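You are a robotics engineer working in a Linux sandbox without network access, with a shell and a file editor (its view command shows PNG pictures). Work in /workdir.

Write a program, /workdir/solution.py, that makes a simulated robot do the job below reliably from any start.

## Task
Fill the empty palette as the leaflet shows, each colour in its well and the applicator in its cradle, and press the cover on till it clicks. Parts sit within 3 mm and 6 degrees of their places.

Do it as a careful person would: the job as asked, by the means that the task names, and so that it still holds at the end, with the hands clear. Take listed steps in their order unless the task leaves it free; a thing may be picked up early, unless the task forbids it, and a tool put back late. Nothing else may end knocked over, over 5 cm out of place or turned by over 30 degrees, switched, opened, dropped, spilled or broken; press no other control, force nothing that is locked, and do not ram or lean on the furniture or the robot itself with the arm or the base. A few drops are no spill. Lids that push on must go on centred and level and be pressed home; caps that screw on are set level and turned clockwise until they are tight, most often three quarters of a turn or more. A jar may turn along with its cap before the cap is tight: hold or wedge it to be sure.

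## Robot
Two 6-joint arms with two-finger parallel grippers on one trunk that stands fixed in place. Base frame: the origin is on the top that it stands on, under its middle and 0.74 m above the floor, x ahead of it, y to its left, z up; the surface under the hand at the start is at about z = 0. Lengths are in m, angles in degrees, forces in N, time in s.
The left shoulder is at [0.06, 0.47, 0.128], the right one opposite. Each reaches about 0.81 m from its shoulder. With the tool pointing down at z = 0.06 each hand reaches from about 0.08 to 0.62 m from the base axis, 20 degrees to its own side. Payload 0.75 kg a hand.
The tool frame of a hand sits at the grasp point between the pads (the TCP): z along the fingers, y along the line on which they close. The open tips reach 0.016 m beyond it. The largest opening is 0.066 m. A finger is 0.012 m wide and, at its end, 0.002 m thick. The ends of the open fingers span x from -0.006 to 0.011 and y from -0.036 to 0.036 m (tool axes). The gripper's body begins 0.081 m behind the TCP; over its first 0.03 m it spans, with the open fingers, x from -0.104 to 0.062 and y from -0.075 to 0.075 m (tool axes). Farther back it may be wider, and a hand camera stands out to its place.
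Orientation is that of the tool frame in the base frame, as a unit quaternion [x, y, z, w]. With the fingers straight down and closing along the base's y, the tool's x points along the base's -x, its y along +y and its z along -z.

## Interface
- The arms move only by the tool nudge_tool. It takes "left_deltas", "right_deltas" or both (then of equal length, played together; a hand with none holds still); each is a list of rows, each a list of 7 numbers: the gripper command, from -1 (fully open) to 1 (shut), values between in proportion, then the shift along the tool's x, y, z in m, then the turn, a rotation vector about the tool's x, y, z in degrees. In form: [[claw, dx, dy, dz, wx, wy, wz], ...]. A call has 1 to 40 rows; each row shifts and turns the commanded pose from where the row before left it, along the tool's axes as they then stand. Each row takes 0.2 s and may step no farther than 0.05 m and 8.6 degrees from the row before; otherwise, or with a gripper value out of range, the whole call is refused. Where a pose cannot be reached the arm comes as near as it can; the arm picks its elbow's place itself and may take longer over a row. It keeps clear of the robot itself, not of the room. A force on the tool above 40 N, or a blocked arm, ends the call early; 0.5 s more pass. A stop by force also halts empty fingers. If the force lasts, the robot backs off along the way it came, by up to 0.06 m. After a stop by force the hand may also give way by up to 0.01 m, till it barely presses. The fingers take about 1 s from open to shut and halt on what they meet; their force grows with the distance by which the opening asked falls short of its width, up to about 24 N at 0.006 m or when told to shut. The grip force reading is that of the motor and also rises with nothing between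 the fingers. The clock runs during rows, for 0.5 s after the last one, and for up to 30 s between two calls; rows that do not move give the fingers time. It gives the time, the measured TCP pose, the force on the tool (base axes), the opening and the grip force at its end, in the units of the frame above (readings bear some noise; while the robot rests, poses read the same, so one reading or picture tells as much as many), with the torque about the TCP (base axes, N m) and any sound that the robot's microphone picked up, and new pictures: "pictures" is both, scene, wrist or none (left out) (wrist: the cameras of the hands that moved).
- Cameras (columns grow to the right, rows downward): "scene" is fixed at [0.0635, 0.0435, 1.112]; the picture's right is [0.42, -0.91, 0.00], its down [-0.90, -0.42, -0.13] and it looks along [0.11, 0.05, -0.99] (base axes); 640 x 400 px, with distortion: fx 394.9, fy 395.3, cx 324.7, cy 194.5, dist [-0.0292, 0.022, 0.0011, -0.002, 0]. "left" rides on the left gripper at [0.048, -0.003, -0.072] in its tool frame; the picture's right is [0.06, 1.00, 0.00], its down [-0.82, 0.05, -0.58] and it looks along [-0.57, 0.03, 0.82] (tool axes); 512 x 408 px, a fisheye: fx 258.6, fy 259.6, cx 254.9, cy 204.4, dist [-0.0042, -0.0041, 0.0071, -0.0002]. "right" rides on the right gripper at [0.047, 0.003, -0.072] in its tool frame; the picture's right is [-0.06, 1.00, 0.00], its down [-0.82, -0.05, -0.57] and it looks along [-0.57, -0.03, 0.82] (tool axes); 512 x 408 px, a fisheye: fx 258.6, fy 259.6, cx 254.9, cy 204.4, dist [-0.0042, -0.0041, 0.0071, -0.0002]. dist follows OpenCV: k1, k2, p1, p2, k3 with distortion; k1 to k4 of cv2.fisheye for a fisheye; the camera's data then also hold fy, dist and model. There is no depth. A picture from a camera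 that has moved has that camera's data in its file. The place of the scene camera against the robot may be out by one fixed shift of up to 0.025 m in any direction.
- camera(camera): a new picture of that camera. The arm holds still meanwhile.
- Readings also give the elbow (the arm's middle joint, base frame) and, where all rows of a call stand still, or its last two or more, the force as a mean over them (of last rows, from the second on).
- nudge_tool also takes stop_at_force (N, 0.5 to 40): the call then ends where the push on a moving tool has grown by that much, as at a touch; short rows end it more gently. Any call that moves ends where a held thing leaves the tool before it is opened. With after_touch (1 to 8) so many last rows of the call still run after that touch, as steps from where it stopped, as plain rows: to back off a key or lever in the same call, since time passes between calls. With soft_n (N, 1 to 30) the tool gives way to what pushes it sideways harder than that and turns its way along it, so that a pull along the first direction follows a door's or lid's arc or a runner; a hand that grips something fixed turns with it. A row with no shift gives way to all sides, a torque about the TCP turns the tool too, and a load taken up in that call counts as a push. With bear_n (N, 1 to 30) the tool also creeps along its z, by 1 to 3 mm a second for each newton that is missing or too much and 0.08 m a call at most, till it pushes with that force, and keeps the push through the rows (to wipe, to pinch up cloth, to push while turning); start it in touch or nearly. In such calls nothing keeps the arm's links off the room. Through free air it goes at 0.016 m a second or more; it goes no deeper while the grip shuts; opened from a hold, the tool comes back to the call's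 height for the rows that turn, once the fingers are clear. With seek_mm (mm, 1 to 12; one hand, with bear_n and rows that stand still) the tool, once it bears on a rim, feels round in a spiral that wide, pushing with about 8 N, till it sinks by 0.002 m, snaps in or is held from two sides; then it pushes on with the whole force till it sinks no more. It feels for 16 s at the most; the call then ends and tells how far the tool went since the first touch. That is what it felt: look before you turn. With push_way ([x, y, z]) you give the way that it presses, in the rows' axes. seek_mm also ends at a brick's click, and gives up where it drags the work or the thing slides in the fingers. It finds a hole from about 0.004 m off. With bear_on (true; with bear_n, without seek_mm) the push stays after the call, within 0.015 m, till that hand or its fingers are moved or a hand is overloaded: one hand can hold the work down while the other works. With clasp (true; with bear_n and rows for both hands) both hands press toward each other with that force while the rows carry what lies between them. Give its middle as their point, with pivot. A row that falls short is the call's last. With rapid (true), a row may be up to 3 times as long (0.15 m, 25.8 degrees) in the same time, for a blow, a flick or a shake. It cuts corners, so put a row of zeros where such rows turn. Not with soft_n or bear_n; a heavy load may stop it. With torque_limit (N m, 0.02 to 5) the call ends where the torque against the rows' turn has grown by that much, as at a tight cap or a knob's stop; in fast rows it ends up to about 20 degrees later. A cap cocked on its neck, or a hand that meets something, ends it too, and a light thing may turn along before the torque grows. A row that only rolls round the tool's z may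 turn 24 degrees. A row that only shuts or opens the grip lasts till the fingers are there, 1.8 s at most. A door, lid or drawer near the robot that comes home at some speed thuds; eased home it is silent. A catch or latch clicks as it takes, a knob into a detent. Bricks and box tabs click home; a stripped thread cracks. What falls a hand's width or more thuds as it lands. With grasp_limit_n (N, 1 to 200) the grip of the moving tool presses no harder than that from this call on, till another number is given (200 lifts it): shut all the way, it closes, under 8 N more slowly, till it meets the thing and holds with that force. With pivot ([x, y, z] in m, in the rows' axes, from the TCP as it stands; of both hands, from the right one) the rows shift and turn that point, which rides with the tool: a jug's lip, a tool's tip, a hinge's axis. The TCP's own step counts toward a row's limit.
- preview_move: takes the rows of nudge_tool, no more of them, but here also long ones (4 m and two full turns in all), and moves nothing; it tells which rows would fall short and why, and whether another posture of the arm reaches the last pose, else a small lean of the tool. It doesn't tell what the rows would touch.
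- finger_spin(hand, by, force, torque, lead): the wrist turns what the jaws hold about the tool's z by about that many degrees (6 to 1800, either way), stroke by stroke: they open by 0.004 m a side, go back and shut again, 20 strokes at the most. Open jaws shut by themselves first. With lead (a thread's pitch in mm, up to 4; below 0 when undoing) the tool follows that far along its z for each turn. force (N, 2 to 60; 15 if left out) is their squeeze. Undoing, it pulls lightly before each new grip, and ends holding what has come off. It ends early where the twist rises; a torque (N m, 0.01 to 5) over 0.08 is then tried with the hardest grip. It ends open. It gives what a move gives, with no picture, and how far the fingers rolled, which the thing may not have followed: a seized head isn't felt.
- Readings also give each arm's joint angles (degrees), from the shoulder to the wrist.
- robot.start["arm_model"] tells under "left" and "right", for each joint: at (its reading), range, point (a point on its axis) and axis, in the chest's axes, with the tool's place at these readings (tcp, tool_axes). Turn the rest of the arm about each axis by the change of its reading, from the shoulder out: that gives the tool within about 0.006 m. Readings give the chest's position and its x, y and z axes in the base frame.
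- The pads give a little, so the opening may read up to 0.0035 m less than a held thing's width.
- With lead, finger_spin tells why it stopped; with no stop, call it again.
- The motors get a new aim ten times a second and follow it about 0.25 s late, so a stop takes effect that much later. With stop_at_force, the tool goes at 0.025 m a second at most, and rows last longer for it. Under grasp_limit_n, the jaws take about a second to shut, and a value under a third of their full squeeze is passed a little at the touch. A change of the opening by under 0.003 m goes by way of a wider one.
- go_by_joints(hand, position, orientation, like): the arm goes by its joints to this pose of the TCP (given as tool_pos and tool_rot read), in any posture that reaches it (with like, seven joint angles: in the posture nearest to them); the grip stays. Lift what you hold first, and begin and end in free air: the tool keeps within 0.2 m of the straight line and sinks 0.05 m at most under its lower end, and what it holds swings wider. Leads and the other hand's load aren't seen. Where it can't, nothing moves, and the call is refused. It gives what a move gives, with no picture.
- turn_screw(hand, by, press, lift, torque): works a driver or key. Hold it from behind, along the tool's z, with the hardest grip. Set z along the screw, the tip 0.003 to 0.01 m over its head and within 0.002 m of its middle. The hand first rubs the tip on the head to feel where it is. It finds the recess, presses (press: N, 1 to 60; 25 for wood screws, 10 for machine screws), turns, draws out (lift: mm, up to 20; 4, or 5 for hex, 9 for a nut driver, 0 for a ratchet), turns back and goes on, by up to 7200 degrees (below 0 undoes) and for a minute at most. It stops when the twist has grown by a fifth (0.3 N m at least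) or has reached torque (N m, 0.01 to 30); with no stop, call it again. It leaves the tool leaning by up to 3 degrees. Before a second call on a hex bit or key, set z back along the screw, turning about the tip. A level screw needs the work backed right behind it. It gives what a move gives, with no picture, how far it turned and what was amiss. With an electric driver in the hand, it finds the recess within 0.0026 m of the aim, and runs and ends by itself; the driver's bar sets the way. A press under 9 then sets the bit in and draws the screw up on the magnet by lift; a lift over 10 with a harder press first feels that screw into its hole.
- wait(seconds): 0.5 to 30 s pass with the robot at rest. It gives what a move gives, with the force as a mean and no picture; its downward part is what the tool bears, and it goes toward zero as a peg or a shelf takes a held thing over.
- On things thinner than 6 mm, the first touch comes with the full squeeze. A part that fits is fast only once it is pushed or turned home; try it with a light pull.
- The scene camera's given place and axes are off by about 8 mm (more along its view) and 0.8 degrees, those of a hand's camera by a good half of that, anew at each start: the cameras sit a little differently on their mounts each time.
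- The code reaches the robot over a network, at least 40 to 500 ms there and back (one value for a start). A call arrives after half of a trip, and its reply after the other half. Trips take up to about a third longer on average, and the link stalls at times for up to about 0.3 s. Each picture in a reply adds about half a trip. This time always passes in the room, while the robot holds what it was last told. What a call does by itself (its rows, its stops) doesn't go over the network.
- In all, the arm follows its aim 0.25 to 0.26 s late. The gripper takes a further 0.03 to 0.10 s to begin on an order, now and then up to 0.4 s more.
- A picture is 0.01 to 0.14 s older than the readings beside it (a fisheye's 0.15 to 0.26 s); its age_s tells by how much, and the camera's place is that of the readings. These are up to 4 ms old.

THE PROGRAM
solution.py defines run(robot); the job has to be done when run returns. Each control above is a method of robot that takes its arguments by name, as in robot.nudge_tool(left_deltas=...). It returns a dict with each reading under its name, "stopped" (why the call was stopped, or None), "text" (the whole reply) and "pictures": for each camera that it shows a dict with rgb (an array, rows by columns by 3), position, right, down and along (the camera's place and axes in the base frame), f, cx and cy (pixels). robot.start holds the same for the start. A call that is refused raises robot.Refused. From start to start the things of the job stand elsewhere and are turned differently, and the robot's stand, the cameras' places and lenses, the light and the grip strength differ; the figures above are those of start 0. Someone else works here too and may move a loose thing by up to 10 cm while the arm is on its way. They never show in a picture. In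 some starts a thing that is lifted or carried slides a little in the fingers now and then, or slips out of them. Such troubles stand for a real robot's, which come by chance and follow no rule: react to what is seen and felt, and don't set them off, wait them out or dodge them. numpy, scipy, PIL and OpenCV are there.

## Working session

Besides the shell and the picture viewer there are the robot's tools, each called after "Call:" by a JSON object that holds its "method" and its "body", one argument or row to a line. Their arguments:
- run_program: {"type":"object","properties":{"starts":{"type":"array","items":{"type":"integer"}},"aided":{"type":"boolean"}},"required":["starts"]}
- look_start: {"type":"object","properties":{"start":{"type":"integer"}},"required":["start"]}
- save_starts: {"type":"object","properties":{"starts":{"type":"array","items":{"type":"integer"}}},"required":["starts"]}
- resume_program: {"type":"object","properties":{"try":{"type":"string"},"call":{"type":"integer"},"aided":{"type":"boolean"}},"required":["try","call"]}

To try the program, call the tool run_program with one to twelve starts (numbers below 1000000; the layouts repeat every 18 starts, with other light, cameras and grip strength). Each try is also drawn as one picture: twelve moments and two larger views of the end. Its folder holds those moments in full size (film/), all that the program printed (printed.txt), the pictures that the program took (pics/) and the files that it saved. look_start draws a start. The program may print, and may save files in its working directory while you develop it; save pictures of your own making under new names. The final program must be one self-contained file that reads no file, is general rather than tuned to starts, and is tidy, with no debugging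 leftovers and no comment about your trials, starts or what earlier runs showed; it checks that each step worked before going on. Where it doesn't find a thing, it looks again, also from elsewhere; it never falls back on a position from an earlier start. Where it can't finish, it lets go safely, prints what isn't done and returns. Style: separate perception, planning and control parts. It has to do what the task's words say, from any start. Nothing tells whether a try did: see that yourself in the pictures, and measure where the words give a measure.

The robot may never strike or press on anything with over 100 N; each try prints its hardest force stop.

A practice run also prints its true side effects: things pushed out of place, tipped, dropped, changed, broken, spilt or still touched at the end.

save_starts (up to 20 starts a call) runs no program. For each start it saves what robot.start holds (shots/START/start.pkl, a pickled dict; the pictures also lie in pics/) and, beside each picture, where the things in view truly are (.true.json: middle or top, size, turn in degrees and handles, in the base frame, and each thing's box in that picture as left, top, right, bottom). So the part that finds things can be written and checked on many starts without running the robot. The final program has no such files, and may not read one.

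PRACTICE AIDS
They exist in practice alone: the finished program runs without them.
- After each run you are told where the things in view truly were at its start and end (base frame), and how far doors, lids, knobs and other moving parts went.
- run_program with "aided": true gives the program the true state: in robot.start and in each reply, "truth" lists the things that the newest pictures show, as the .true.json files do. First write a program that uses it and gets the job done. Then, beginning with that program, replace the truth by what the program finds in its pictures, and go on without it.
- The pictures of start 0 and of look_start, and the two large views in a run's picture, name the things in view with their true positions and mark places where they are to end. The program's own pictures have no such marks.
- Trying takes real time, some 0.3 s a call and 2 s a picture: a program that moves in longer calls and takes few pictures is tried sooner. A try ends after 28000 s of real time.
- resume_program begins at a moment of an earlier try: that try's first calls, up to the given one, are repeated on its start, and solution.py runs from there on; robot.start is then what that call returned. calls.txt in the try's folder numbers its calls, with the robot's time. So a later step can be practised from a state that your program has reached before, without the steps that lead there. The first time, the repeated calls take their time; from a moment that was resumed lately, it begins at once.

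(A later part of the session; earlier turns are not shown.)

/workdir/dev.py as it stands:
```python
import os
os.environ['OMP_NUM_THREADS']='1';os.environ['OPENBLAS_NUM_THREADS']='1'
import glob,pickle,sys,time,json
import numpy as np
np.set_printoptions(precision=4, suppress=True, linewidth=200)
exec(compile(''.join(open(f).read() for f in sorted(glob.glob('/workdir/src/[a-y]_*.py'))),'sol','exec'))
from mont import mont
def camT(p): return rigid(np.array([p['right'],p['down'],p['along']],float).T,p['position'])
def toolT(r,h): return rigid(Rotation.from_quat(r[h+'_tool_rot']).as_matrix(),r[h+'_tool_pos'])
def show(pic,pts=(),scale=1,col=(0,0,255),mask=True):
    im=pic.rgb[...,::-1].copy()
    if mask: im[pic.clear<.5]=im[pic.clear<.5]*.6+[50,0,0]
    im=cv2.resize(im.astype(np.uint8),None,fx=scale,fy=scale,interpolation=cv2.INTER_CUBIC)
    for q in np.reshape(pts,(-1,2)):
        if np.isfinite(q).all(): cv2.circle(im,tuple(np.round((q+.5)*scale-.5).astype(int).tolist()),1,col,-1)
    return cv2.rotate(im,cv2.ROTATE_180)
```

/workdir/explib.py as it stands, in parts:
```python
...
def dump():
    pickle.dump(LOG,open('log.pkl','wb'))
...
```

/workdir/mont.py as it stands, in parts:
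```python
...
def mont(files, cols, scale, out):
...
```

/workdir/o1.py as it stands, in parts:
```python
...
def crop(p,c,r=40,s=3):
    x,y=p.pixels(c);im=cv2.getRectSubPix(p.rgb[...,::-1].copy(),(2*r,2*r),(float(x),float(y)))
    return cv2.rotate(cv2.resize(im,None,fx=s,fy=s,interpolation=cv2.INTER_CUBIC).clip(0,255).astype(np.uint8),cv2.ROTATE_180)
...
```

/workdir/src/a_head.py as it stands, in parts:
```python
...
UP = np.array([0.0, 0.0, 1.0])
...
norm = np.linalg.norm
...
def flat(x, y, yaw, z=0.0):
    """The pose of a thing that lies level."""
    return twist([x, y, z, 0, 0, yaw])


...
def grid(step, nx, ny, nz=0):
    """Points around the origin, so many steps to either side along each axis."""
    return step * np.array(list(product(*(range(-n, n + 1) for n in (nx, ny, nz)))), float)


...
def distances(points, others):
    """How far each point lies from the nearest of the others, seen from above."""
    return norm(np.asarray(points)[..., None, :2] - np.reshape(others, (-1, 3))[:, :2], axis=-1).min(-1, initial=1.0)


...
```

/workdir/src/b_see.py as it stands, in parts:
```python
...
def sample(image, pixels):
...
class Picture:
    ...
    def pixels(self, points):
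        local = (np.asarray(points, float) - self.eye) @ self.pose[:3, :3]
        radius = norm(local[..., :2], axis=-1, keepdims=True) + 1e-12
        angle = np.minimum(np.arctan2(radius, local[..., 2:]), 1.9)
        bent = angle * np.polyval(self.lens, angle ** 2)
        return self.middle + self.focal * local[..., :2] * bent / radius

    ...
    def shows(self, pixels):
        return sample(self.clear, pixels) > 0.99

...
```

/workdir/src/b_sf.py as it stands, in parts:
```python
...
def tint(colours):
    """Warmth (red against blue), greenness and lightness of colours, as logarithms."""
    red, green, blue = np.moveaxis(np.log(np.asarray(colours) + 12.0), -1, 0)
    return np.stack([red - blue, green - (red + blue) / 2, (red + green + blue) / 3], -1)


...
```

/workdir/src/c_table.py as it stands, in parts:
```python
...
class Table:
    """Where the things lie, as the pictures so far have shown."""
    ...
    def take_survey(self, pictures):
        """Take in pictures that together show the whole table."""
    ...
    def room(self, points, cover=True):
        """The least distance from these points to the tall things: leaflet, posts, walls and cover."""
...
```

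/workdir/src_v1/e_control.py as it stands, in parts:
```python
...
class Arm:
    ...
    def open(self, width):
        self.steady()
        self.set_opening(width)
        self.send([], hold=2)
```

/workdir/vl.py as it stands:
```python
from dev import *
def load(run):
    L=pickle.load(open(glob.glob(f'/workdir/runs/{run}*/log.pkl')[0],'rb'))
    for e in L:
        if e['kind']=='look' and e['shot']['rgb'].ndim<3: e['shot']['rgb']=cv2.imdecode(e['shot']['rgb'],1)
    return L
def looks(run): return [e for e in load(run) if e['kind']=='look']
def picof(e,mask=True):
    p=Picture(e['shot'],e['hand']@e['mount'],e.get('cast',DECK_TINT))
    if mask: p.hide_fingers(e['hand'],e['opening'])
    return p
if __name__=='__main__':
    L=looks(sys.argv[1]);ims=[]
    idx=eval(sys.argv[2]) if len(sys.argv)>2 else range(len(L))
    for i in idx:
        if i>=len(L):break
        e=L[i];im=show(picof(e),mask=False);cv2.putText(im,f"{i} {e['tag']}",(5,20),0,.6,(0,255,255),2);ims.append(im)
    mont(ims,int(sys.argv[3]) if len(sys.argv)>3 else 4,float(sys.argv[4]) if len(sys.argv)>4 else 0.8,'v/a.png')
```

```bash
cd /workdir && python - <<'EOF'
from vl import *
for e in load('026_start12'):
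    if e['kind']=='send' and 559<e['reply']['t']<561: print(e['reply']['text'][:900]); print([k for k in e['reply']])
import glob
for f in sorted(glob.glob('runs/02[2-5]*/log.pkl')):
    L=pickle.load(open(f,'rb'));S=[e for e in L if e['kind']=='send']
    print(f,sum('out of reach' in e['reply']['text'] for e in S),np.degrees(max(np.abs(e['q']-e['cmd']).max() for e in S)).round(1))
EOF
for r in 026_start3 026_start16; do echo == $r; grep -v '^ *$' runs/$r/printed.txt | grep -E "recognise|righting|likely|stray|^DROPPED|Setback|seated|refine F" | cut -c1-230 ; done
```

```text
t: 560.1
left_tool_pos: [-0.0247, 0.1164, 0.1277]
left_tool_rot: [0.891, 0.453, 0.009, 0.003]
left_wrist_force: [-1.1, -3.2, 0.4]
left_ft_torque: [0.02, -0.02, 0.0]
left_opening: 0.066
left_grasp_force: 0.0
left_joint angles: [104.1, 4.0, 0.0, 104.6, -1.1, 71.8, -21.7]
left_elbow: [0.0404, 0.3898, 0.4203]
left hand out of reach, approached as far as the arm can: row 12 (row 12: the arm would meet the robot's body; short by 0.018 m and 5.0 degrees)
right_tool_pos: [0.3014, -0.4097, 0.2332]
right_tool_rot: [-0.011, 1.0, -0.027, 0.005]
right_wrist_force: [-0.1, 0.2, 0.1]
right_ft_torque: [-0.01, 0.0, 0.02]
right_opening: 0.066
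right_grasp_force: 0.1
right_joint angles: [16.5, -20.7, 0.0, 110.1, -3.1, 90.9, 15.2]
right_elbow: [0.0118, -0.4829, 0.4305]
left joints allow a turn about the tool's z of: [150.0, 0.0]
chest position: [0.0, -0.0, 0.1279]
chest axes: [[1.0, 0.0, 0.0], [0.0, 1.0, 0.0]
['stopped', 'text', 't', 'left_tool_pos', 'left_tool_rot', 'left_wrist_force', 'left_ft_torque', 'left_opening', 'left_grasp_force', 'left_joint angles', 'left_elbow', 'left hand out of reach, approached as far as the arm can', 'right_tool_pos', 'right_tool_rot', 'right_wrist_force', 'right_ft_torque', 'right_opening', 'right_grasp_force', 'right_joint angles', 'right_elbow', "left joints allow a turn about the tool's z of", 'chest position', 'chest axes', 'truth']
runs/022_start115/log.pkl 0 2.8
runs/022_start116/log.pkl 1 3.5
runs/022_start117/log.pkl 0 6.5
runs/022_start118/log.pkl 0 2.2
runs/024_start202/log.pkl 0 2.4
runs/024_start207/log.pkl 0 1.9
runs/024_start208/log.pkl 0 2.6
runs/024_start209/log.pkl 0 3.9
runs/025_start3/log.pkl 0 3.1
runs/025_start8/log.pkl 0 6.9
== 026_start3
DROPPED the grey pan at [297.6 -13.9  63.4] ([0.351, -0.027, 0.016], 12)
Setback: the grey pan is not in the fingers
  recognise #22 n4 grey False score 0.03 at [313.9   0.8  27. ] from [  9.  -11.5   5. ] axis 65 costs 2 [6.3 4.9] lean 0 TRUE (array([-37.1,  27.8,  11. ]), 12)
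  likely 43 rank [0] [[347, -26, 17], [395, 3, 18], [395, -43, 18], [396, -89, 18], [396, -135, 18], [353, 2, 18]]
  recognise #29 n4 grey True score 0.43 at [347.9 -25.8  17. ] from [ 0.5  0.5 -0.5] axis 8 costs 4 [2.2 3.9] lean 8 TRUE (array([-3.1,  1.2,  1. ]), 12)
    refine FAILED
Setback: the grey pan is not where it was
Setback: the palette is not where it was
    seated #37 [  0.2   0.3   1.3   3.4 -11.9   0. ] 1.92 TRUE [-1.5  4.1] [0.006, 0.027] tilt 14
    seated #38 [  2.1   0.6   3.2   2.9 -11.2  -0. ] 2.70 TRUE [-1.5  4.1] [0.006, 0.027] tilt 14
    seated #39 [  2.1   0.7   3.2   1.8 -12.   -0. ] 2.75 TRUE [-1.5  4.1] [0.006, 0.027] tilt 14
Setback: the grey pan does not sit in its place
DROPPED the green pan at [ 378.  -126.6   63.6] ([0.526, -0.004, 0.015], 92)
Setback: the green pan is not in the fingers
  recognise #46 n4 green False score 0.17 at [ 343.4 -164.7   15.5] from [ -6.5 -14.   -6.5] axis 21 costs 4 [21.2  6.7] lean 0 TRUE (array([-182.6, -160.7,    0.5]), 92)
  likely 25 rank [] [[303, -118, 18], [393, -254, 22], [413, -47, 26], [363, -251, 22], [323, -247, 18], [290, -244, 14]]
  recognise #53 n4 green False score 0.42 at [ 306.  -116.9   16. ] from [ 3.5  1.  -2. ] axis 14 costs 4 [18.2  3.7] lean 0 TRUE (array([-220. , -112.9,    1. ]), 92)
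  recognise #57 n4 green False score 0.10 at [ 402.7 -259.    16. ] from [ 9.5 -5.  -6. ] axis 66 costs 2 [15.2  3.7] lean 0 TRUE (array([-123.3, -255. ,    1. ]), 92)
  recognise #61 n4 green False score 0.10 at [409.7 -47.9  30. ] from [-3.5 -0.5  4. ] axis 60 costs 1 [22.4 15.4] lean 0 TRUE (array([-116.3,  -43.9,   15. ]), 92)
  likely 97 rank [31] [[303, -118, 18], [453, 243, 14], [520, -110, 22], [467, 133, 14], [390, 547, 14], [413, 547, 14]]
  recognise #81 n4 green False score 0.40 at [ 306.7 -116.5   15.5] from [ 3.5  1.5 -2.5] axis 13 costs 4 [18.3  3.8] lean 0 TRUE (array([-219.3, -112.5,    0.5]), 92)
  recognise #85 n4 green False score 0.01 at [441.8 247.8  22.5] from [-11.5   4.5   8.5] axis 49 costs 3 [19.3 12.6] lean 0 TRUE (array([-84.2, 251.8,   7.5]), 92)
  recognise #89 n4 green False score 0.17 at [ 513.5 -119.5   12.5] from [-6.5 -9.5 -9.5] axis 48 costs 1 [19.6  6.1] lean 0 TRUE (array([ -12.5, -115.5,   -2.5]), 92)
  recognise #93 n4 green False score 0.05 at [470.2 131.8  13.5] from [ 3.5 -1.5 -0.5] axis 57 costs 1 [17.6  8.1] lean 0 TRUE (array([-55.8, 135.8,  -1.5]), 92)
Setback: the green pan is not found
Setback: the green pan is not found
  recognise #113 n4 green False score -0.18 at [480.4 -53.6  14.5] from [10.  13.5  3.5] axis 45 costs 2 [15.4  4.3] lean 0 TRUE (array([-45.6, -49.6,  -0.5]), 92)
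  likely 16 rank [1] [[304, -118, 18], [527, 0, 14], [337, 46, 22], [420, -74, 18], [420, -37, 18], [417, -94, 30]]
  recognise #120 n4 green False score 0.41 at [ 306.5 -116.8   16. ] from [ 3.  1. -2.] axis 13 costs 4 [17.8  4.2] lean 0 TRUE (array([-219.5, -112.8,    1. ]), 92)
  recognise #123 n3 green True score 0.30 at [523.5  -1.4  16. ] from [-3.5 -1.   2. ] axis 86 costs 3 [20.2  1. ] lean 94 TRUE (array([-2.5,  2.6,  1. ]), 92)
  righting None
Setback: no hand can stand the green pan upright
DROPPED the yellow pan at [ 347.4 -109.8   68.7] ([0.346, -0.165, 0.014], 180)
Setback: the yellow pan is not in the fingers
  recognise #130 n4 yellow False score 0.17 at [ 343.8 -118.8   15. ] from [-0.5 -9.5 -7. ] axis 21 costs 4 [28.   7.5] lean 0 TRUE (array([-2.2, 46.2,  1. ]), 180)
  likely 27 rank [0] [[345, -164, 18], [303, -118, 18], [291, -236, 14], [331, -243, 14], [314, -236, 18], [414, -173, 22]]
  recognise #137 n4 yellow True score 0.37 at [ 344.8 -164.2   13.5] from [ 0.   0.  -4.5] axis 3 costs 4 [20.5  2. ] lean 177 TRUE (array([-1.2,  0.8, -0.5]), 180)
  righting right tilt -35 -> 45 lean 177 -> 99 d-0.5 c12.2 spot [140.   22.6  15.8]
    stray refine 0.24 [0.  0.7 0. ]
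    stray refine 0.43 [1.4 0.  0. ]
  recognise #144 n4 yellow True score 0.39 at [147.5  19.4  15. ] from [ 6. -5.  4.] axis 93 costs 3 [ 1.8 20. ] lean 93 TRUE (array([-1.5, -0.6,  0. ]), 92)
  righting left tilt -20 -> 45 lean 93 -> 28 d-8.0 c2.6 spot [117.2 104.8  12.7]
    stray refine 0.15 [0. 0. 0.]
    stray refine 0.25 [-0.7  0.7  0. ]
  recognise #151 n4 yellow True score 0.41 at [117.7 104.5   6. ] from [ 0.  1. -5.] axis 0 costs 4 [ 1.6 33.7] lean 0 TRUE (array([-2.3, -0.5, -1. ]), 0)
    seated #156 [-0.2  0.5  0.3 -1.  -2.7  0. ] 0.46 TRUE [0.1 0.3] [0.007, 0.02] tilt 0
    seated #157 [-0.2  0.3  0.2 -1.7 -1.7  0. ] 0.34 TRUE [0.1 0.3] [0.007, 0.02] tilt 0
DROPPED the blue pan at [ 228.8 -158.5   89.5] ([0.222, -0.199, 0.007], 180)
Setback: the blue pan is not in the fingers
  recognise #164 n4 blue False score -0.00 at [ 254.9 -177.6   17. ] from [ 8. -7.  6.] axis 77 costs 3 [10.3  6.5] lean 0 TRUE (array([32.9, 21.4, 10. ]), 180)
  likely 26 rank [1] [[303, -118, 18], [220, -201, 10], [290, -241, 14], [320, -244, 18], [347, -251, 14], [177, -37, 14]]
  recognise #171 n4 blue False score 0.41 at [ 306. -117.   15.] from [ 3.   0.5 -3. ] axis 12 costs 4 [13.2  3. ] lean 0 TRUE (array([84., 82.,  8.]), 180)
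  recognise #175 n4 blue True score 0.37 at [ 221.7 -198.6    5. ] from [ 1.5  2.  -5. ] axis 3 costs 4 [19.1  1.6] lean 177 TRUE (array([-0.3,  0.4, -2. ]), 180)
  righting right tilt -30 -> 50 lean 177 -> 102 d-3.0 c13.9 spot [120.1 -80.3  16. ]
    stray refine 0.35 [0. 0. 0.]
    stray refine 0.39 [0.7 1.4 0. ]
  recognise #182 n4 blue True score 0.27 at [118.1 -89.6  16. ] from [ -2.5 -10.    5. ] axis 93 costs 4 [ 1.1 13.4] lean 93 TRUE (array([-1.9,  0.4,  1. ]), 92)
  righting right tilt 10 -> 35 lean 93 -> 48 d-8.0 c6.0 spot [122.5 -75.7  15.5]
    stray refine 0.35 [0.7 0.  0. ]
    stray refine 0.40 [0.  0.7 0. ]
  recognise #189 n4 blue True score 0.38 at [130.6 -59.2   7. ] from [ 8. 16. -4.] axis 6 costs 4 [ 1.2 19.4] lean 6 TRUE (array([-1.4, -0.2, -0. ]), 0)
    seated #194 [ 0.6 -0.1  0.6 -1.6  0.2  0. ] 0.43 TRUE [0.8 1.1] [0.007, 0.02] tilt 0
    seated #195 [ 0.8  0.   0.3 -0.1 -0.7 -0. ] 0.33 TRUE [0.8 1.1] [0.007, 0.02] tilt 0
DROPPED the pink pan at [ 307.5 -143.4   88.6] ([0.288, -0.216, 0.012], 158)
Setback: the pink pan is not in the fingers
  recognise #202 n4 pink False score 0.39 at [ 305.8 -111.5   17.5] from [-0.5  8.5 -4.5] axis 15 costs 4 [17.   4.2] lean 0 TRUE (array([ 17.8, 104.5,   5.5]), 158)
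  likely 35 rank [1] [[303, -117, 18], [286, -213, 14], [316, -243, 22], [380, -250, 14], [400, -253, 14], [350, -247, 22]]
  recognise #209 n4 pink False score 0.40 at [ 305.4 -111.6   17. ] from [ 2.   5.5 -1. ] axis 16 costs 4 [16.8  4.2] lean 0 TRUE (array([ 17.4, 104.4,   5. ]), 158)
  recognise #213 n4 pink True score 0.36 at [ 287.8 -214.9   10.5] from [ 1.5 -1.5 -3.5] axis 21 costs 4 [14.3  2.6] lean 159 TRUE (array([-0.2,  1.1, -1.5]), 158)
  righting right tilt -10 -> 45 lean 159 -> 104 d-5.4 c18.4 spot [118.2 -83.2  16.1]
    stray refine 0.30 [-0.7  0.   0. ]
    stray refine 0.40 [0. 0. 0.]
  recognise #220 n4 pink True score 0.27 at [119.6 -84.5  16. ] from [-0.5 -4.   5. ] axis 91 costs 4 [1.6 9.4] lean 91 TRUE (array([-1.4,  0.5,  1. ]), 92)
  righting right tilt -35 -> 30 lean 91 -> 26 d-8.0 c1.4 spot [140.   15.6  12.3]
    stray refine 0.14 [0.  0.7 0. ]
    stray refine 0.29 [ 0.  -0.7  0. ]
  recognise #227 n4 pink True score 0.44 at [142.4  15.9   6.5] from [ 1.  -0.5 -4.5] axis 0 costs 4 [ 1.7 19.3] lean 0 TRUE (array([-1.6, -0.1, -0.5]), 0)
    seated #232 [-0.6  0.5  0.2  0.7  1.  -0. ] 0.30 TRUE [-0.2  0.5] [0.007, 0.02] tilt 0
== 026_start16
DROPPED the pink pan at [598.7 352.8  89.5] ([0.587, 0.355, 0.007], 0)
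Setback: the pink pan is not in the fingers
  recognise #22 n4 pink False score -0.17 at [612.1 332.7  15.5] from [-10.5  -7.    4.5] axis 71 costs 2 [6.7 6.6] lean 0 TRUE (array([ 25.1, -22.3,   8.5]), 0)
  likely 11 rank [0] [[592, 349, 7], [743, 466, 22], [746, 403, 22], [746, 376, 22], [743, 443, 22], [749, 350, 22]]
  recognise #29 n4 pink True score 0.35 at [592.2 348.3   6. ] from [ 0.  -0.5 -0.5] axis 5 costs 4 [ 2.5 19. ] lean 5 TRUE (array([ 5.2, -6.7, -1. ]), 0)
    seated #34 [ 0.1  0.1  0.3  1.1  1.3 -0. ] 0.32 TRUE [-0.8  0.3] [0.007, 0.02] tilt 0
DROPPED the teal pan at [459.1 227.6  75.3] ([0.432, 0.243, 0.011], 0)
Setback: the teal pan is not in the fingers
  recognise #41 n4 teal False score 0.06 at [478.9 240.3  16.5] from [-1.5 -2.   1.5] axis 71 costs 2 [11.2 10.9] lean 0 TRUE (array([46.9, -2.7,  5.5]), 0)
  likely 15 rank [0] [[437, 237, 10], [363, -12, 18], [480, 279, 18], [480, 256, 14], [480, 226, 14], [504, 109, 22]]
  recognise #48 n4 teal False score -0.11 at [432.7 239.9  17.5] from [-4.   2.5  7. ] axis 10 costs 4 [17.  11.5] lean 0 TRUE (array([52.7, 11.9,  6.5]), 0)
  recognise #52 n4 teal False score 0.11 at [362. -13.  16.] from [-1.  -0.5 -2. ] axis 24 costs 4 [28.4 10.8] lean 0 TRUE (array([ -18., -241.,    5.]), 0)
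  recognise #56 n4 teal False score -0.02 at [470.4 285.5  20.5] from [-10.    6.5   2.5] axis 70 costs 3 [11.8  6.7] lean 0 TRUE (array([90.4, 57.5,  9.5]), 0)
  likely 96 rank [0] [[384, 224, 11], [207, -387, 22], [387, -223, 18], [477, 183, 18], [207, -407, 18], [477, 100, 14]]
  recognise #76 n4 teal True score 0.34 at [383.6 224.3  10.5] from [-0.5  0.   0. ] axis 0 costs 4 [ 1.2 33. ] lean 0 TRUE (array([ 3.6, -3.7, -0.5]), 0)
    seated #81 [-0.1 -0.3  0.   0.4  0.2 -0. ] 0.12 TRUE [-0.4  0.2] [0.007, 0.02] tilt 0
DROPPED the grey pan at [ 315.  -106.9   80. ] ([0.318, -0.165, 0.007], 0)
Setback: the grey pan is not in the fingers
  recognise #88 n4 grey False score 0.02 at [308.3 -95.6  27.5] from [-4.5  4.   5.5] axis 10 costs 4 [14.5  7.1] lean 0 TRUE (array([-9.7, 69.4, 20.5]), 0)
  likely 32 rank [0] [[319, -168, 7], [299, -223, 14], [389, -216, 14], [373, -220, 14], [329, -223, 18], [356, -223, 26]]
  recognise #95 n4 grey True score 0.41 at [ 319.1 -169.2    5.5] from [ 0. -1. -1.] axis 7 costs 4 [1.2 4. ] lean 7 TRUE (array([ 1.1, -4.2, -1.5]), 0)
    seated #100 [ 0.4  0.2  0.3 -1.  -1.1 -0. ] 0.29 TRUE [-0.8  0.4] [0.007, 0.02] tilt 0
DROPPED the black pan at [332.   -5.9  84.9] ([0.329, -0.063, 0.022], 92)
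Setback: the black pan is not in the fingers
  recognise #107 n4 black False score 0.09 at [331.6   4.4  28.5] from [-2.5  5.5  6.5] axis 49 costs 2 [19.4  6.6] lean 0 TRUE (array([ 2.6, 67.4,  6.5]), 92)
  likely 24 rank [0] [[330, -65, 18], [361, -111, 30], [447, 69, 14], [397, -74, 22], [211, -28, 30], [397, 69, 14]]
  recognise #114 n4 black True score 0.35 at [330.  -65.7  22. ] from [ 0. -1.  4.] axis 92 costs 2 [ 1.9 10. ] lean 92 TRUE (array([ 1. , -2.7,  0. ]), 92)
  righting right tilt -30 -> 40 lean 92 -> 22 d-8.0 c1.9 spot [140.   35.   11.6]
    stray refine 0.22 [0.7 0.7 0. ]
    stray refine 0.26 [-1.4  0.   0. ]
  recognise #121 n4 black True score 0.32 at [140.1  36.1   5.5] from [ 0.5  0.  -5.5] axis 8 costs 4 [1.5 8.6] lean 8 TRUE (array([ 3.1, -1.9, -1.5]), 0)
    seated #126 [ 0.4  0.1  0.1  1.   0.4 -0. ] 0.16 TRUE [-0.9  0.7] [0.007, 0.02] tilt 0
DROPPED the purple pan at [351.8 241.3  65. ] ([0.344, 0.246, 0.019], 92)
Setback: the purple pan is not in the fingers
  recognise #133 n4 purple False score -0.03 at [385.8 274.7  15.5] from [12.5 16.5  0.5] axis 47 costs 2 [30. 28.] lean 0 TRUE (array([41.8, 28.7, -3.5]), 92)
  likely 19 rank [5] [[477, 222, 18], [477, 205, 18], [477, 248, 18], [477, 278, 18], [243, 215, 26], [350, 248, 18]]
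  recognise #140 n4 purple False score 0.05 at [480.2 233.1  13.5] from [ 3.5 11.5 -4.5] axis 71 costs 2 [8.  7.8] lean 0 TRUE (array([136.2, -12.9,  -5.5]), 92)
  recognise #144 n4 purple False score 0.03 at [479.7 220.4  14. ] from [ 3.  15.5 -4. ] axis 71 costs 2 [8.3 8.7] lean 0 TRUE (array([135.7, -25.6,  -5. ]), 92)
  recognise #148 n4 purple False score 0.04 at [463.2 234.7  21. ] from [-13.5 -13.5   3. ] axis 70 costs 1 [15.7  1.6] lean 0 TRUE (array([119.2, -11.3,   2. ]), 92)
  likely 99 rank [43] [[463, 213, 18], [463, 193, 18], [477, 160, 18], [487, -213, 18], [220, -383, 22], [380, -223, 14]]
  recognise #168 n4 purple False score 0.01 at [476.8 225.8  18. ] from [13.5 12.5  0. ] axis 67 costs 2 [11.6 10.6] lean 0 TRUE (array([132.8, -20.2,  -1. ]), 92)
  recognise #172 n4 purple False score -0.01 at [475.8 202.3  19.5] from [12.5  9.   1.5] axis 67 costs 2 [ 8.4 10.1] lean 0 TRUE (array([131.8, -43.7,   0.5]), 92)
  recognise #176 n4 purple False score 0.07 at [476.7 162.5  17. ] from [ 0.   2.5 -1. ] axis 67 costs 1 [15.3  7.4] lean 0 TRUE (array([132.7, -83.5,  -2. ]), 92)
  recognise #180 n4 purple False score 0.22 at [ 500.2 -211.8   13. ] from [13.5  1.5 -5. ] axis 42 costs 0 0 lean 0 TRUE (array([ 156.2, -457.8,   -6. ]), 92)
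  recognise #184 n4 purple False score 0.06 at [ 217.  -395.3   28.5] from [ -3.  -12.    6.5] axis 60 costs 2 [12.2  2.1] lean 0 TRUE (array([-127. , -641.3,    9.5]), 92)
  recognise #188 n4 purple False score 0.06 at [ 392.  -222.8   16.5] from [12.   0.5  2.5] axis 77 costs 2 [12.6  4.2] lean 0 TRUE (array([  48. , -468.8,   -2.5]), 92)
Setback: the purple pan is not found
Setback: the purple pan is not found
  recognise #208 n4 purple False score -0.20 at [378.7 356.1  20. ] from [11.   0.5  9. ] axis 63 costs 2 [10.   9.4] lean 0 TRUE (array([ 34.7, 110.1,   1. ]), 92)
  likely 13 rank [0] [[348, 242, 18], [241, 222, 22], [241, 252, 22], [421, 312, 22], [471, 222, 26], [471, 262, 26]]
  recognise #215 n4 purple True score 0.30 at [348.2 242.7  20. ] from [0.5 0.5 2. ] axis 94 costs 3 [ 2.7 18.6] lean 94 TRUE (array([ 4.2, -3.3,  1. ]), 92)
  righting left tilt -30 -> 40 lean 94 -> 24 d-8.0 c2.2 spot [140. -35.  12.]
    stray refine 0.20 [ 0.  -0.7  0. ]
    stray refine 0.21 [-0.7  0.   0. ]
  recognise #222 n4 purple True score 0.39 at [141.8 -35.3   6.5] from [ 1.5  1.  -4.5] axis 4 costs 4 [ 1.  25.7] lean 4 TRUE (array([ 1.8, -1.3, -0.5]), 0)
    seated #227 [-0.2  0.1  0.1 -1.  -0.1 -0. ] 0.15 TRUE [0.1 0.4] [0.007, 0.02] tilt 0
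```

```bash
cd /workdir && cat > o5.py <<'EOF'
from vl import *
class Cal: pass
def cases(run):
    L=load(run);lk=[e for e in L if e['kind']=='look'];recs=[e for e in L if e['kind']=='rec'];out=[]
    c=Cal();c.palette=flat(*lk[15]['state'][:3]);t=Table(c);t.take_survey([picof(e) for e in lk[:16]])
    i=16
    while i<len(lk):
        tag=lk[i]['tag'];n=0
        if tag.startswith('find_stray'):
            while i+n<len(lk) and lk[i+n]['tag'].startswith('find_stray'): n+=1
            mode='near'
        elif tag.startswith('survey') and 'find_stray' in tag: n=16;mode='all'
        if not n: i+=1;continue
        r=[e for e in recs if e['n']<i][-1];tr=[x for e in lk[:i+n] for x in e['truth'] or [] if x['name'].startswith(r['shade'])][-1]
        out.append(dict(run=run,n=i,mode=mode,looks=lk[i:i+n],close=lk[i-r['count']:i] if mode=='near' else [],shade=r['shade'],t=tr,others=r['others'],around=r['around'],trays=t.trays,cover=t.cover,leaflet=t.leaflet));i+=n
    return out
if __name__=='__main__':
    C=[c for run in sys.argv[2:] for c in cases(run) if not(run=='026_start12' and c['n']>100)]
    pickle.dump(C,open(sys.argv[1],'wb'))
    for c in C: print(c['run'],c['n'],c['mode'],c['shade'],c['t']['centre'],c['t']['tilt'],len(c['looks']))
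EOF
python o5.py rank.pkl 025_start3 025_start8 026_start3 026_start12 026_start16
```

```text
025_start3 23 near grey [0.351, -0.069, 0.019] 180 3
025_start3 38 all grey [0.351, -0.069, 0.019] 180 16
025_start3 91 near green [0.355, -0.046, 0.022] 92 3
025_start3 106 all green [0.355, -0.046, 0.022] 92 16
025_start3 309 near yellow [0.392, 0.04, 0.013] 30 3
025_start3 335 near blue [0.07, -0.043, 0.015] 92 3
025_start3 350 all blue [0.07, -0.043, 0.015] 92 16
025_start8 23 near grey [0.47, -0.073, 0.013] 36 3
025_start8 56 near orange [0.387, -0.064, 0.014] 0 3
025_start8 76 near cream [0.282, -0.058, 0.022] 92 3
025_start8 102 near black [0.34, -0.118, 0.019] 0 3
026_start3 23 near grey [0.351, -0.027, 0.016] 12 3
026_start3 47 near green [0.526, -0.004, 0.015] 92 3
026_start3 62 all green [0.526, -0.004, 0.015] 92 16
026_start3 114 near green [0.526, -0.004, 0.015] 92 3
026_start3 131 near yellow [0.346, -0.165, 0.014] 180 3
026_start3 165 near blue [0.222, -0.199, 0.007] 180 3
026_start3 203 near pink [0.288, -0.216, 0.012] 158 3
026_start12 23 near black [0.334, -0.029, 0.027] 92 3
026_start12 38 all black [0.334, -0.029, 0.027] 92 16
026_start12 90 near black [0.334, -0.029, 0.027] 92 3
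026_start16 23 near pink [0.587, 0.355, 0.007] 0 3
026_start16 42 near teal [0.432, 0.243, 0.011] 0 3
026_start16 57 all teal [0.38, 0.228, 0.011] 0 16
026_start16 89 near grey [0.318, -0.165, 0.007] 0 3
026_start16 108 near black [0.329, -0.063, 0.022] 92 3
026_start16 134 near purple [0.344, 0.246, 0.019] 92 3
026_start16 149 all purple [0.344, 0.246, 0.019] 92 16
026_start16 209 near purple [0.344, 0.246, 0.019] 92 3
```

```bash
cd /workdir && cat > o6.py <<'EOF'
from o1 import *
C=pickle.load(open('rank.pkl','rb'));ims=[]
for c in C:
    if (c['run'],c['n']) in [('026_start12',23),('026_start16',134),('026_start3',114)]:
        for e in c['close']+c['looks']:
            im=crop(picof(e),np.array(c['t']['centre']));ims.append(im)
        while len(ims)%7: ims.append(im*0)
    if (c['run'],c['n']) in [('026_start12',38),('026_start16',149),('026_start3',62)]:
        m=np.array(c['t']['centre']);P=sorted([p for p in map(picof,c['looks']) if p.shows(p.pixels(m[None]))[0]],key=lambda p:norm(p.eye-m))[:7]
        ims+=[crop(p,m) for p in P]
        while len(ims)%7: ims.append(ims[-1]*0)
mont(ims,7,1,'v/a.png')
EOF
python o6.py
```

```text
(no output)
```

View /workdir/v/a.png

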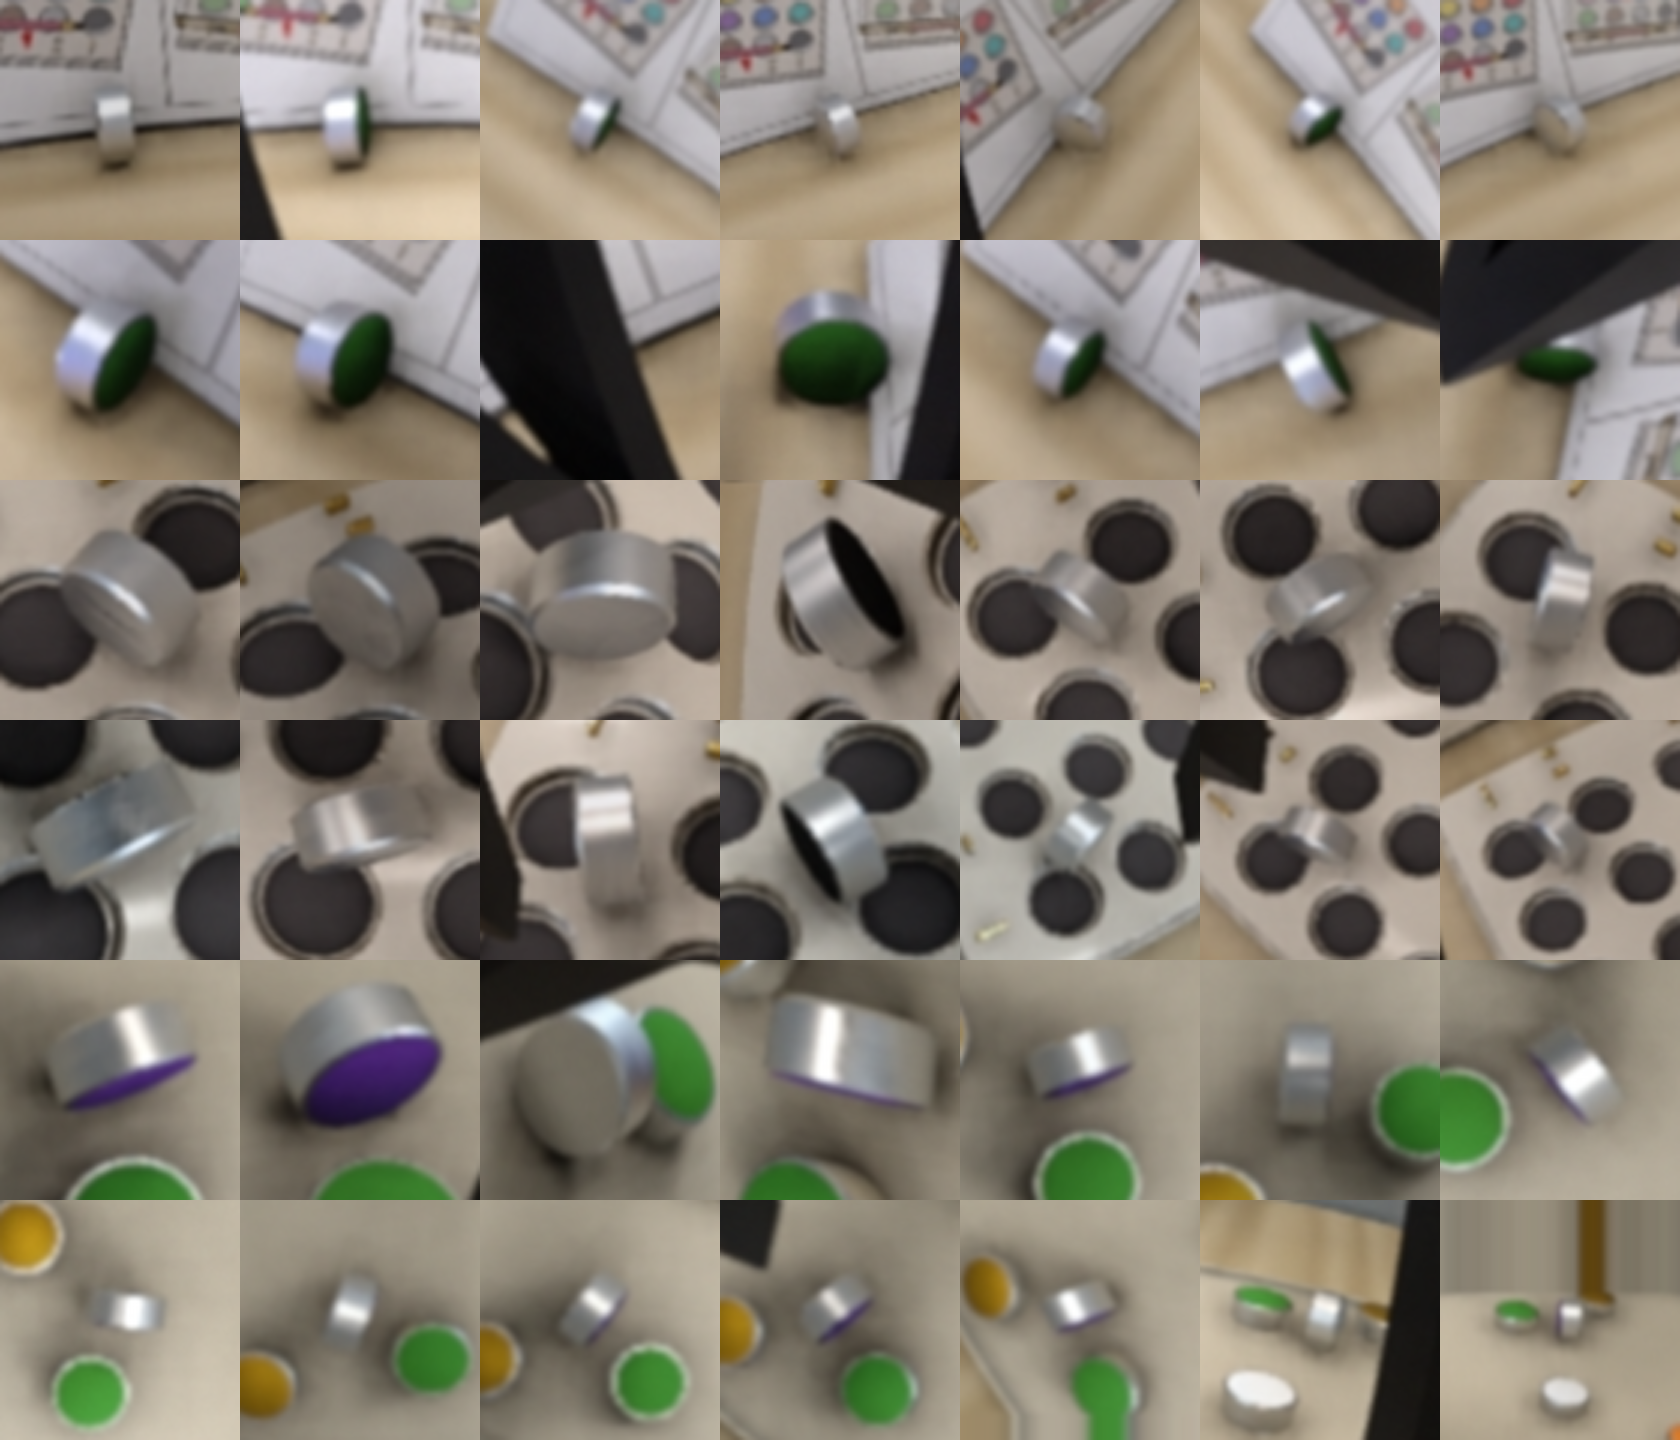

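```bash
cd /workdir && cat > o7.py <<'EOF'
from o1 import *
C=pickle.load(open('rank.pkl','rb'))
class Cal: pass
def table_of(c):
    e=c['looks'][-1];k=Cal();k.palette=flat(*e['state'][:3]);t=Table(k);t.contents=['x' if f else None for f in e['filled']]
    t.trays,t.cover,t.leaflet=c['trays'],c['cover'],c['leaflet'];return t
def odd(p,warm=0.0):
    small=cv2.resize(p.rgb,None,fx=.25,fy=.25,interpolation=cv2.INTER_AREA).astype(np.uint8)
    back=cv2.resize(cv2.medianBlur(small,23),p.grey.shape[::-1])
    d=tint(p.rgb)-tint(back.astype(np.float32))
    m=np.maximum(-d[...,0],0)*np.clip(1+d[...,2]/.6,0,1)+warm*np.maximum(abs(d[...,1])-.05,0)
    return cv2.GaussianBlur(np.tanh(m/.12).astype(np.float32)*p.clear,(0,0),2.5)
if __name__=='__main__':
  ims=[]
  for c in C:
    t=table_of(c);P=[picof(e) for e in c['looks']];m=np.array(c['t']['centre'])
    pts=(c['around']*[1,1,0]+grid(.003,45,45) if c['mode']=='near' else grid(.003,100,180)+[.33,0,0])
    best=np.zeros(len(pts));O=[odd(p) for p in P]
    for z in (.012,.02,.028,.036):
        q=pts+z*UP;s=w=0
        for p,o in zip(P,O):
            px=p.pixels(q).reshape(-1,1,2);px=np.concatenate([px,np.zeros(((-len(px))%1000,1,2))]).reshape(-1,1000,2)
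            ww=p.shows(px).ravel()[:len(q)]*(0.2/norm(q-p.eye,axis=1))**2;ww*=ww>.2;s=s+ww*sample(o,px).ravel()[:len(q)];w=w+ww
        best=np.maximum(best,s/(w+.7))
    best*=distances(pts,c['others'])>.022
    pl=[]
    for i in np.argsort(-best)[:6000]:
        if distances(pts[i],[x for _,x in pl])>.02 and t.room([pts[i]])>.006: pl.append((best[i],pts[i]))
        if len(pl)>30: break
    r=[i for i,(s,x) in enumerate(pl) if distances(x,m)<.016][:1]
    print(c['run'][-7:],c['n'],c['mode'],c['shade'],c['t']['tilt'],'rank',r,r and f'{pl[r[0]][0]:.2f}',[(f'{s:.2f}',(x[:2]*1e3).round().astype(int).tolist()) for s,x in pl[:3]])
EOF
time python o7.py
```

```text
_start3 23 near grey 180 rank [19] 0.54 [('0.73', [281, 23]), ('0.66', [272, -7]), ('0.66', [371, 23])]
_start3 38 all grey 180 rank [] [] [('0.81', [408, -63]), ('0.81', [273, -153]), ('0.80', [411, -18])]
_start3 91 near green 92 rank [24] 0.49 [('0.71', [403, -152]), ('0.71', [334, -152]), ('0.70', [283, -149])]
_start3 106 all green 92 rank [] [] [('0.81', [273, -156]), ('0.81', [408, -69]), ('0.80', [414, -108])]
_start3 309 near yellow 30 rank [1] 0.71 [('0.74', [372, 29]), ('0.71', [402, 32]), ('0.71', [336, 29])]
_start3 335 near blue 92 rank [] [] [('0.72', [275, -155]), ('0.67', [329, -158]), ('0.65', [296, -158])]
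_start3 350 all blue 92 rank [] [] [('0.82', [414, -72]), ('0.80', [414, -102]), ('0.80', [408, -18])]
_start8 23 near grey 36 rank [16] 0.61 [('0.72', [456, -84]), ('0.71', [375, -15]), ('0.70', [402, -99])]
_start8 56 near orange 0 rank [] [] [('0.74', [402, -96]), ('0.71', [387, -45]), ('0.70', [288, -9])]
_start8 76 near cream 92 rank [5] 0.73 [('0.74', [284, -2]), ('0.73', [335, -14]), ('0.73', [233, -98])]
_start8 102 near black 0 rank [] [] [('0.75', [401, -97]), ('0.75', [290, -10]), ('0.73', [332, 5])]
_start3 23 near grey 12 rank [2] 0.68 [('0.73', [269, 0]), ('0.68', [290, 0]), ('0.68', [347, -15])]
_start3 47 near green 92 rank [] [] [('0.73', [356, -184]), ('0.72', [326, -184]), ('0.70', [392, -184])]
_start3 62 all green 92 rank [22] 0.64 [('0.80', [399, -96]), ('0.80', [402, -48]), ('0.80', [279, -183])]
_start3 114 near green 92 rank [24] 0.52 [('0.73', [407, -175]), ('0.72', [407, -151]), ('0.71', [407, -55])]
_start3 131 near yellow 180 rank [] [] [('0.68', [392, -58]), ('0.68', [317, -187]), ('0.67', [329, -22])]
_start3 165 near blue 180 rank [0] 0.78 [('0.78', [220, -204]), ('0.69', [316, -186]), ('0.69', [259, -186])]
_start3 203 near pink 158 rank [0] 0.78 [('0.78', [285, -204]), ('0.68', [294, -222]), ('0.68', [390, -102])]
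start12 23 near black 92 rank [12] 0.60 [('0.72', [296, -111]), ('0.70', [338, -114]), ('0.69', [299, -6])]
start12 38 all black 92 rank [5] 0.77 [('0.81', [375, -120]), ('0.81', [333, -117]), ('0.79', [294, -114])]
start12 90 near black 92 rank [] [] [('0.44', [203, 123]), ('0.43', [-52, 135]), ('0.40', [203, 60])]
start16 23 near pink 0 rank [1] 0.62 [('0.62', [524, 214]), ('0.62', [581, 346]), ('0.59', [623, 250])]
start16 42 near teal 0 rank [0] 0.77 [('0.77', [429, 239]), ('0.70', [465, 299]), ('0.61', [414, 302])]
start16 57 all teal 0 rank [13] 0.74 [('0.84', [315, -132]), ('0.83', [405, -105]), ('0.83', [237, -150])]
start16 89 near grey 0 rank [0] 0.80 [('0.80', [313, -166]), ('0.72', [394, -106]), ('0.71', [244, -151])]
start16 108 near black 92 rank [3] 0.67 [('0.72', [370, 2]), ('0.69', [385, -19]), ('0.67', [361, 20])]
start16 134 near purple 92 rank [0] 0.67 [('0.67', [346, 243]), ('0.62', [241, 381]), ('0.62', [355, 306])]
start16 149 all purple 92 rank [21] 0.65 [('0.83', [405, -99]), ('0.83', [273, -144]), ('0.82', [237, -153])]
start16 209 near purple 92 rank [1] 0.57 [('0.57', [410, 308]), ('0.57', [347, 248]), ('0.56', [344, 311])]
real	0m10.940s
user	0m10.432s
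sys	0m0.551s
```

```bash
cd /workdir; ls; wc -l src/*.py; cat build.py
```

```text
D.pkl
Ts.pkl
Ts2.pkl
build.py
cov.py
cov2.py
covers.pkl
cyl.py
dev.py
e1.py
e2.py
ed.py
explib.py
g1.py
g2.py
g3.py
g4.py
g5.py
g6.py
g7.py
geo.py
h1.py
h10.py
h11.py
h12.py
h2.py
h3.py
h4.py
h5.py
h6.py
h7.py
h8.py
h9.py
i1.py
i2.py
i3.py
j1.py
j2.py
j3.py
k1.py
k2.py
k3.py
k4.py
k5.py
k6.py
k7.py
k8.py
m1.py
m10.py
m11.py
m12.py
m13.py
m14.py
m2.py
m3.py
m4.py
m5.py
m6.py
m7.py
m8.py
m9.py
mk.sh
mont.py
mt.sh
n1.py
n2.py
n3.py
n4.py
n5.py
o1.py
o2.py
o3.py
o4.py
o5.py
o6.py
o7.py
pics
plot.py
rank.pkl
runs
shots
solution.py
src
src_old
src_v1
start0
strays.pkl
t1.py
t2.py
t3.py
t4.py
trk.py
trk2.py
truth.py
v
v1_solution.py
vl.py
x1.py
x2.py
x3.py
x_log.py
x_slog.py
x_test.py
x_tip.py
x_tum.py
   223 src/a_head.py
   137 src/b_see.py
   272 src/b_sf.py
    77 src/b_t.py
    88 src/b_u.py
   101 src/b_v.py
   174 src/c_model.py
   220 src/c_table.py
   257 src/c_tparts.py
   316 src/d_plan.py
   138 src/e_control.py
   388 src/f_job.py
  2391 total
import glob,sys
parts=sorted(glob.glob('/workdir/src/[a-y]_*.py'))+sys.argv[1:]
open('/workdir/solution.py','w').write('\n'.join(open(f).read() for f in parts))
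```

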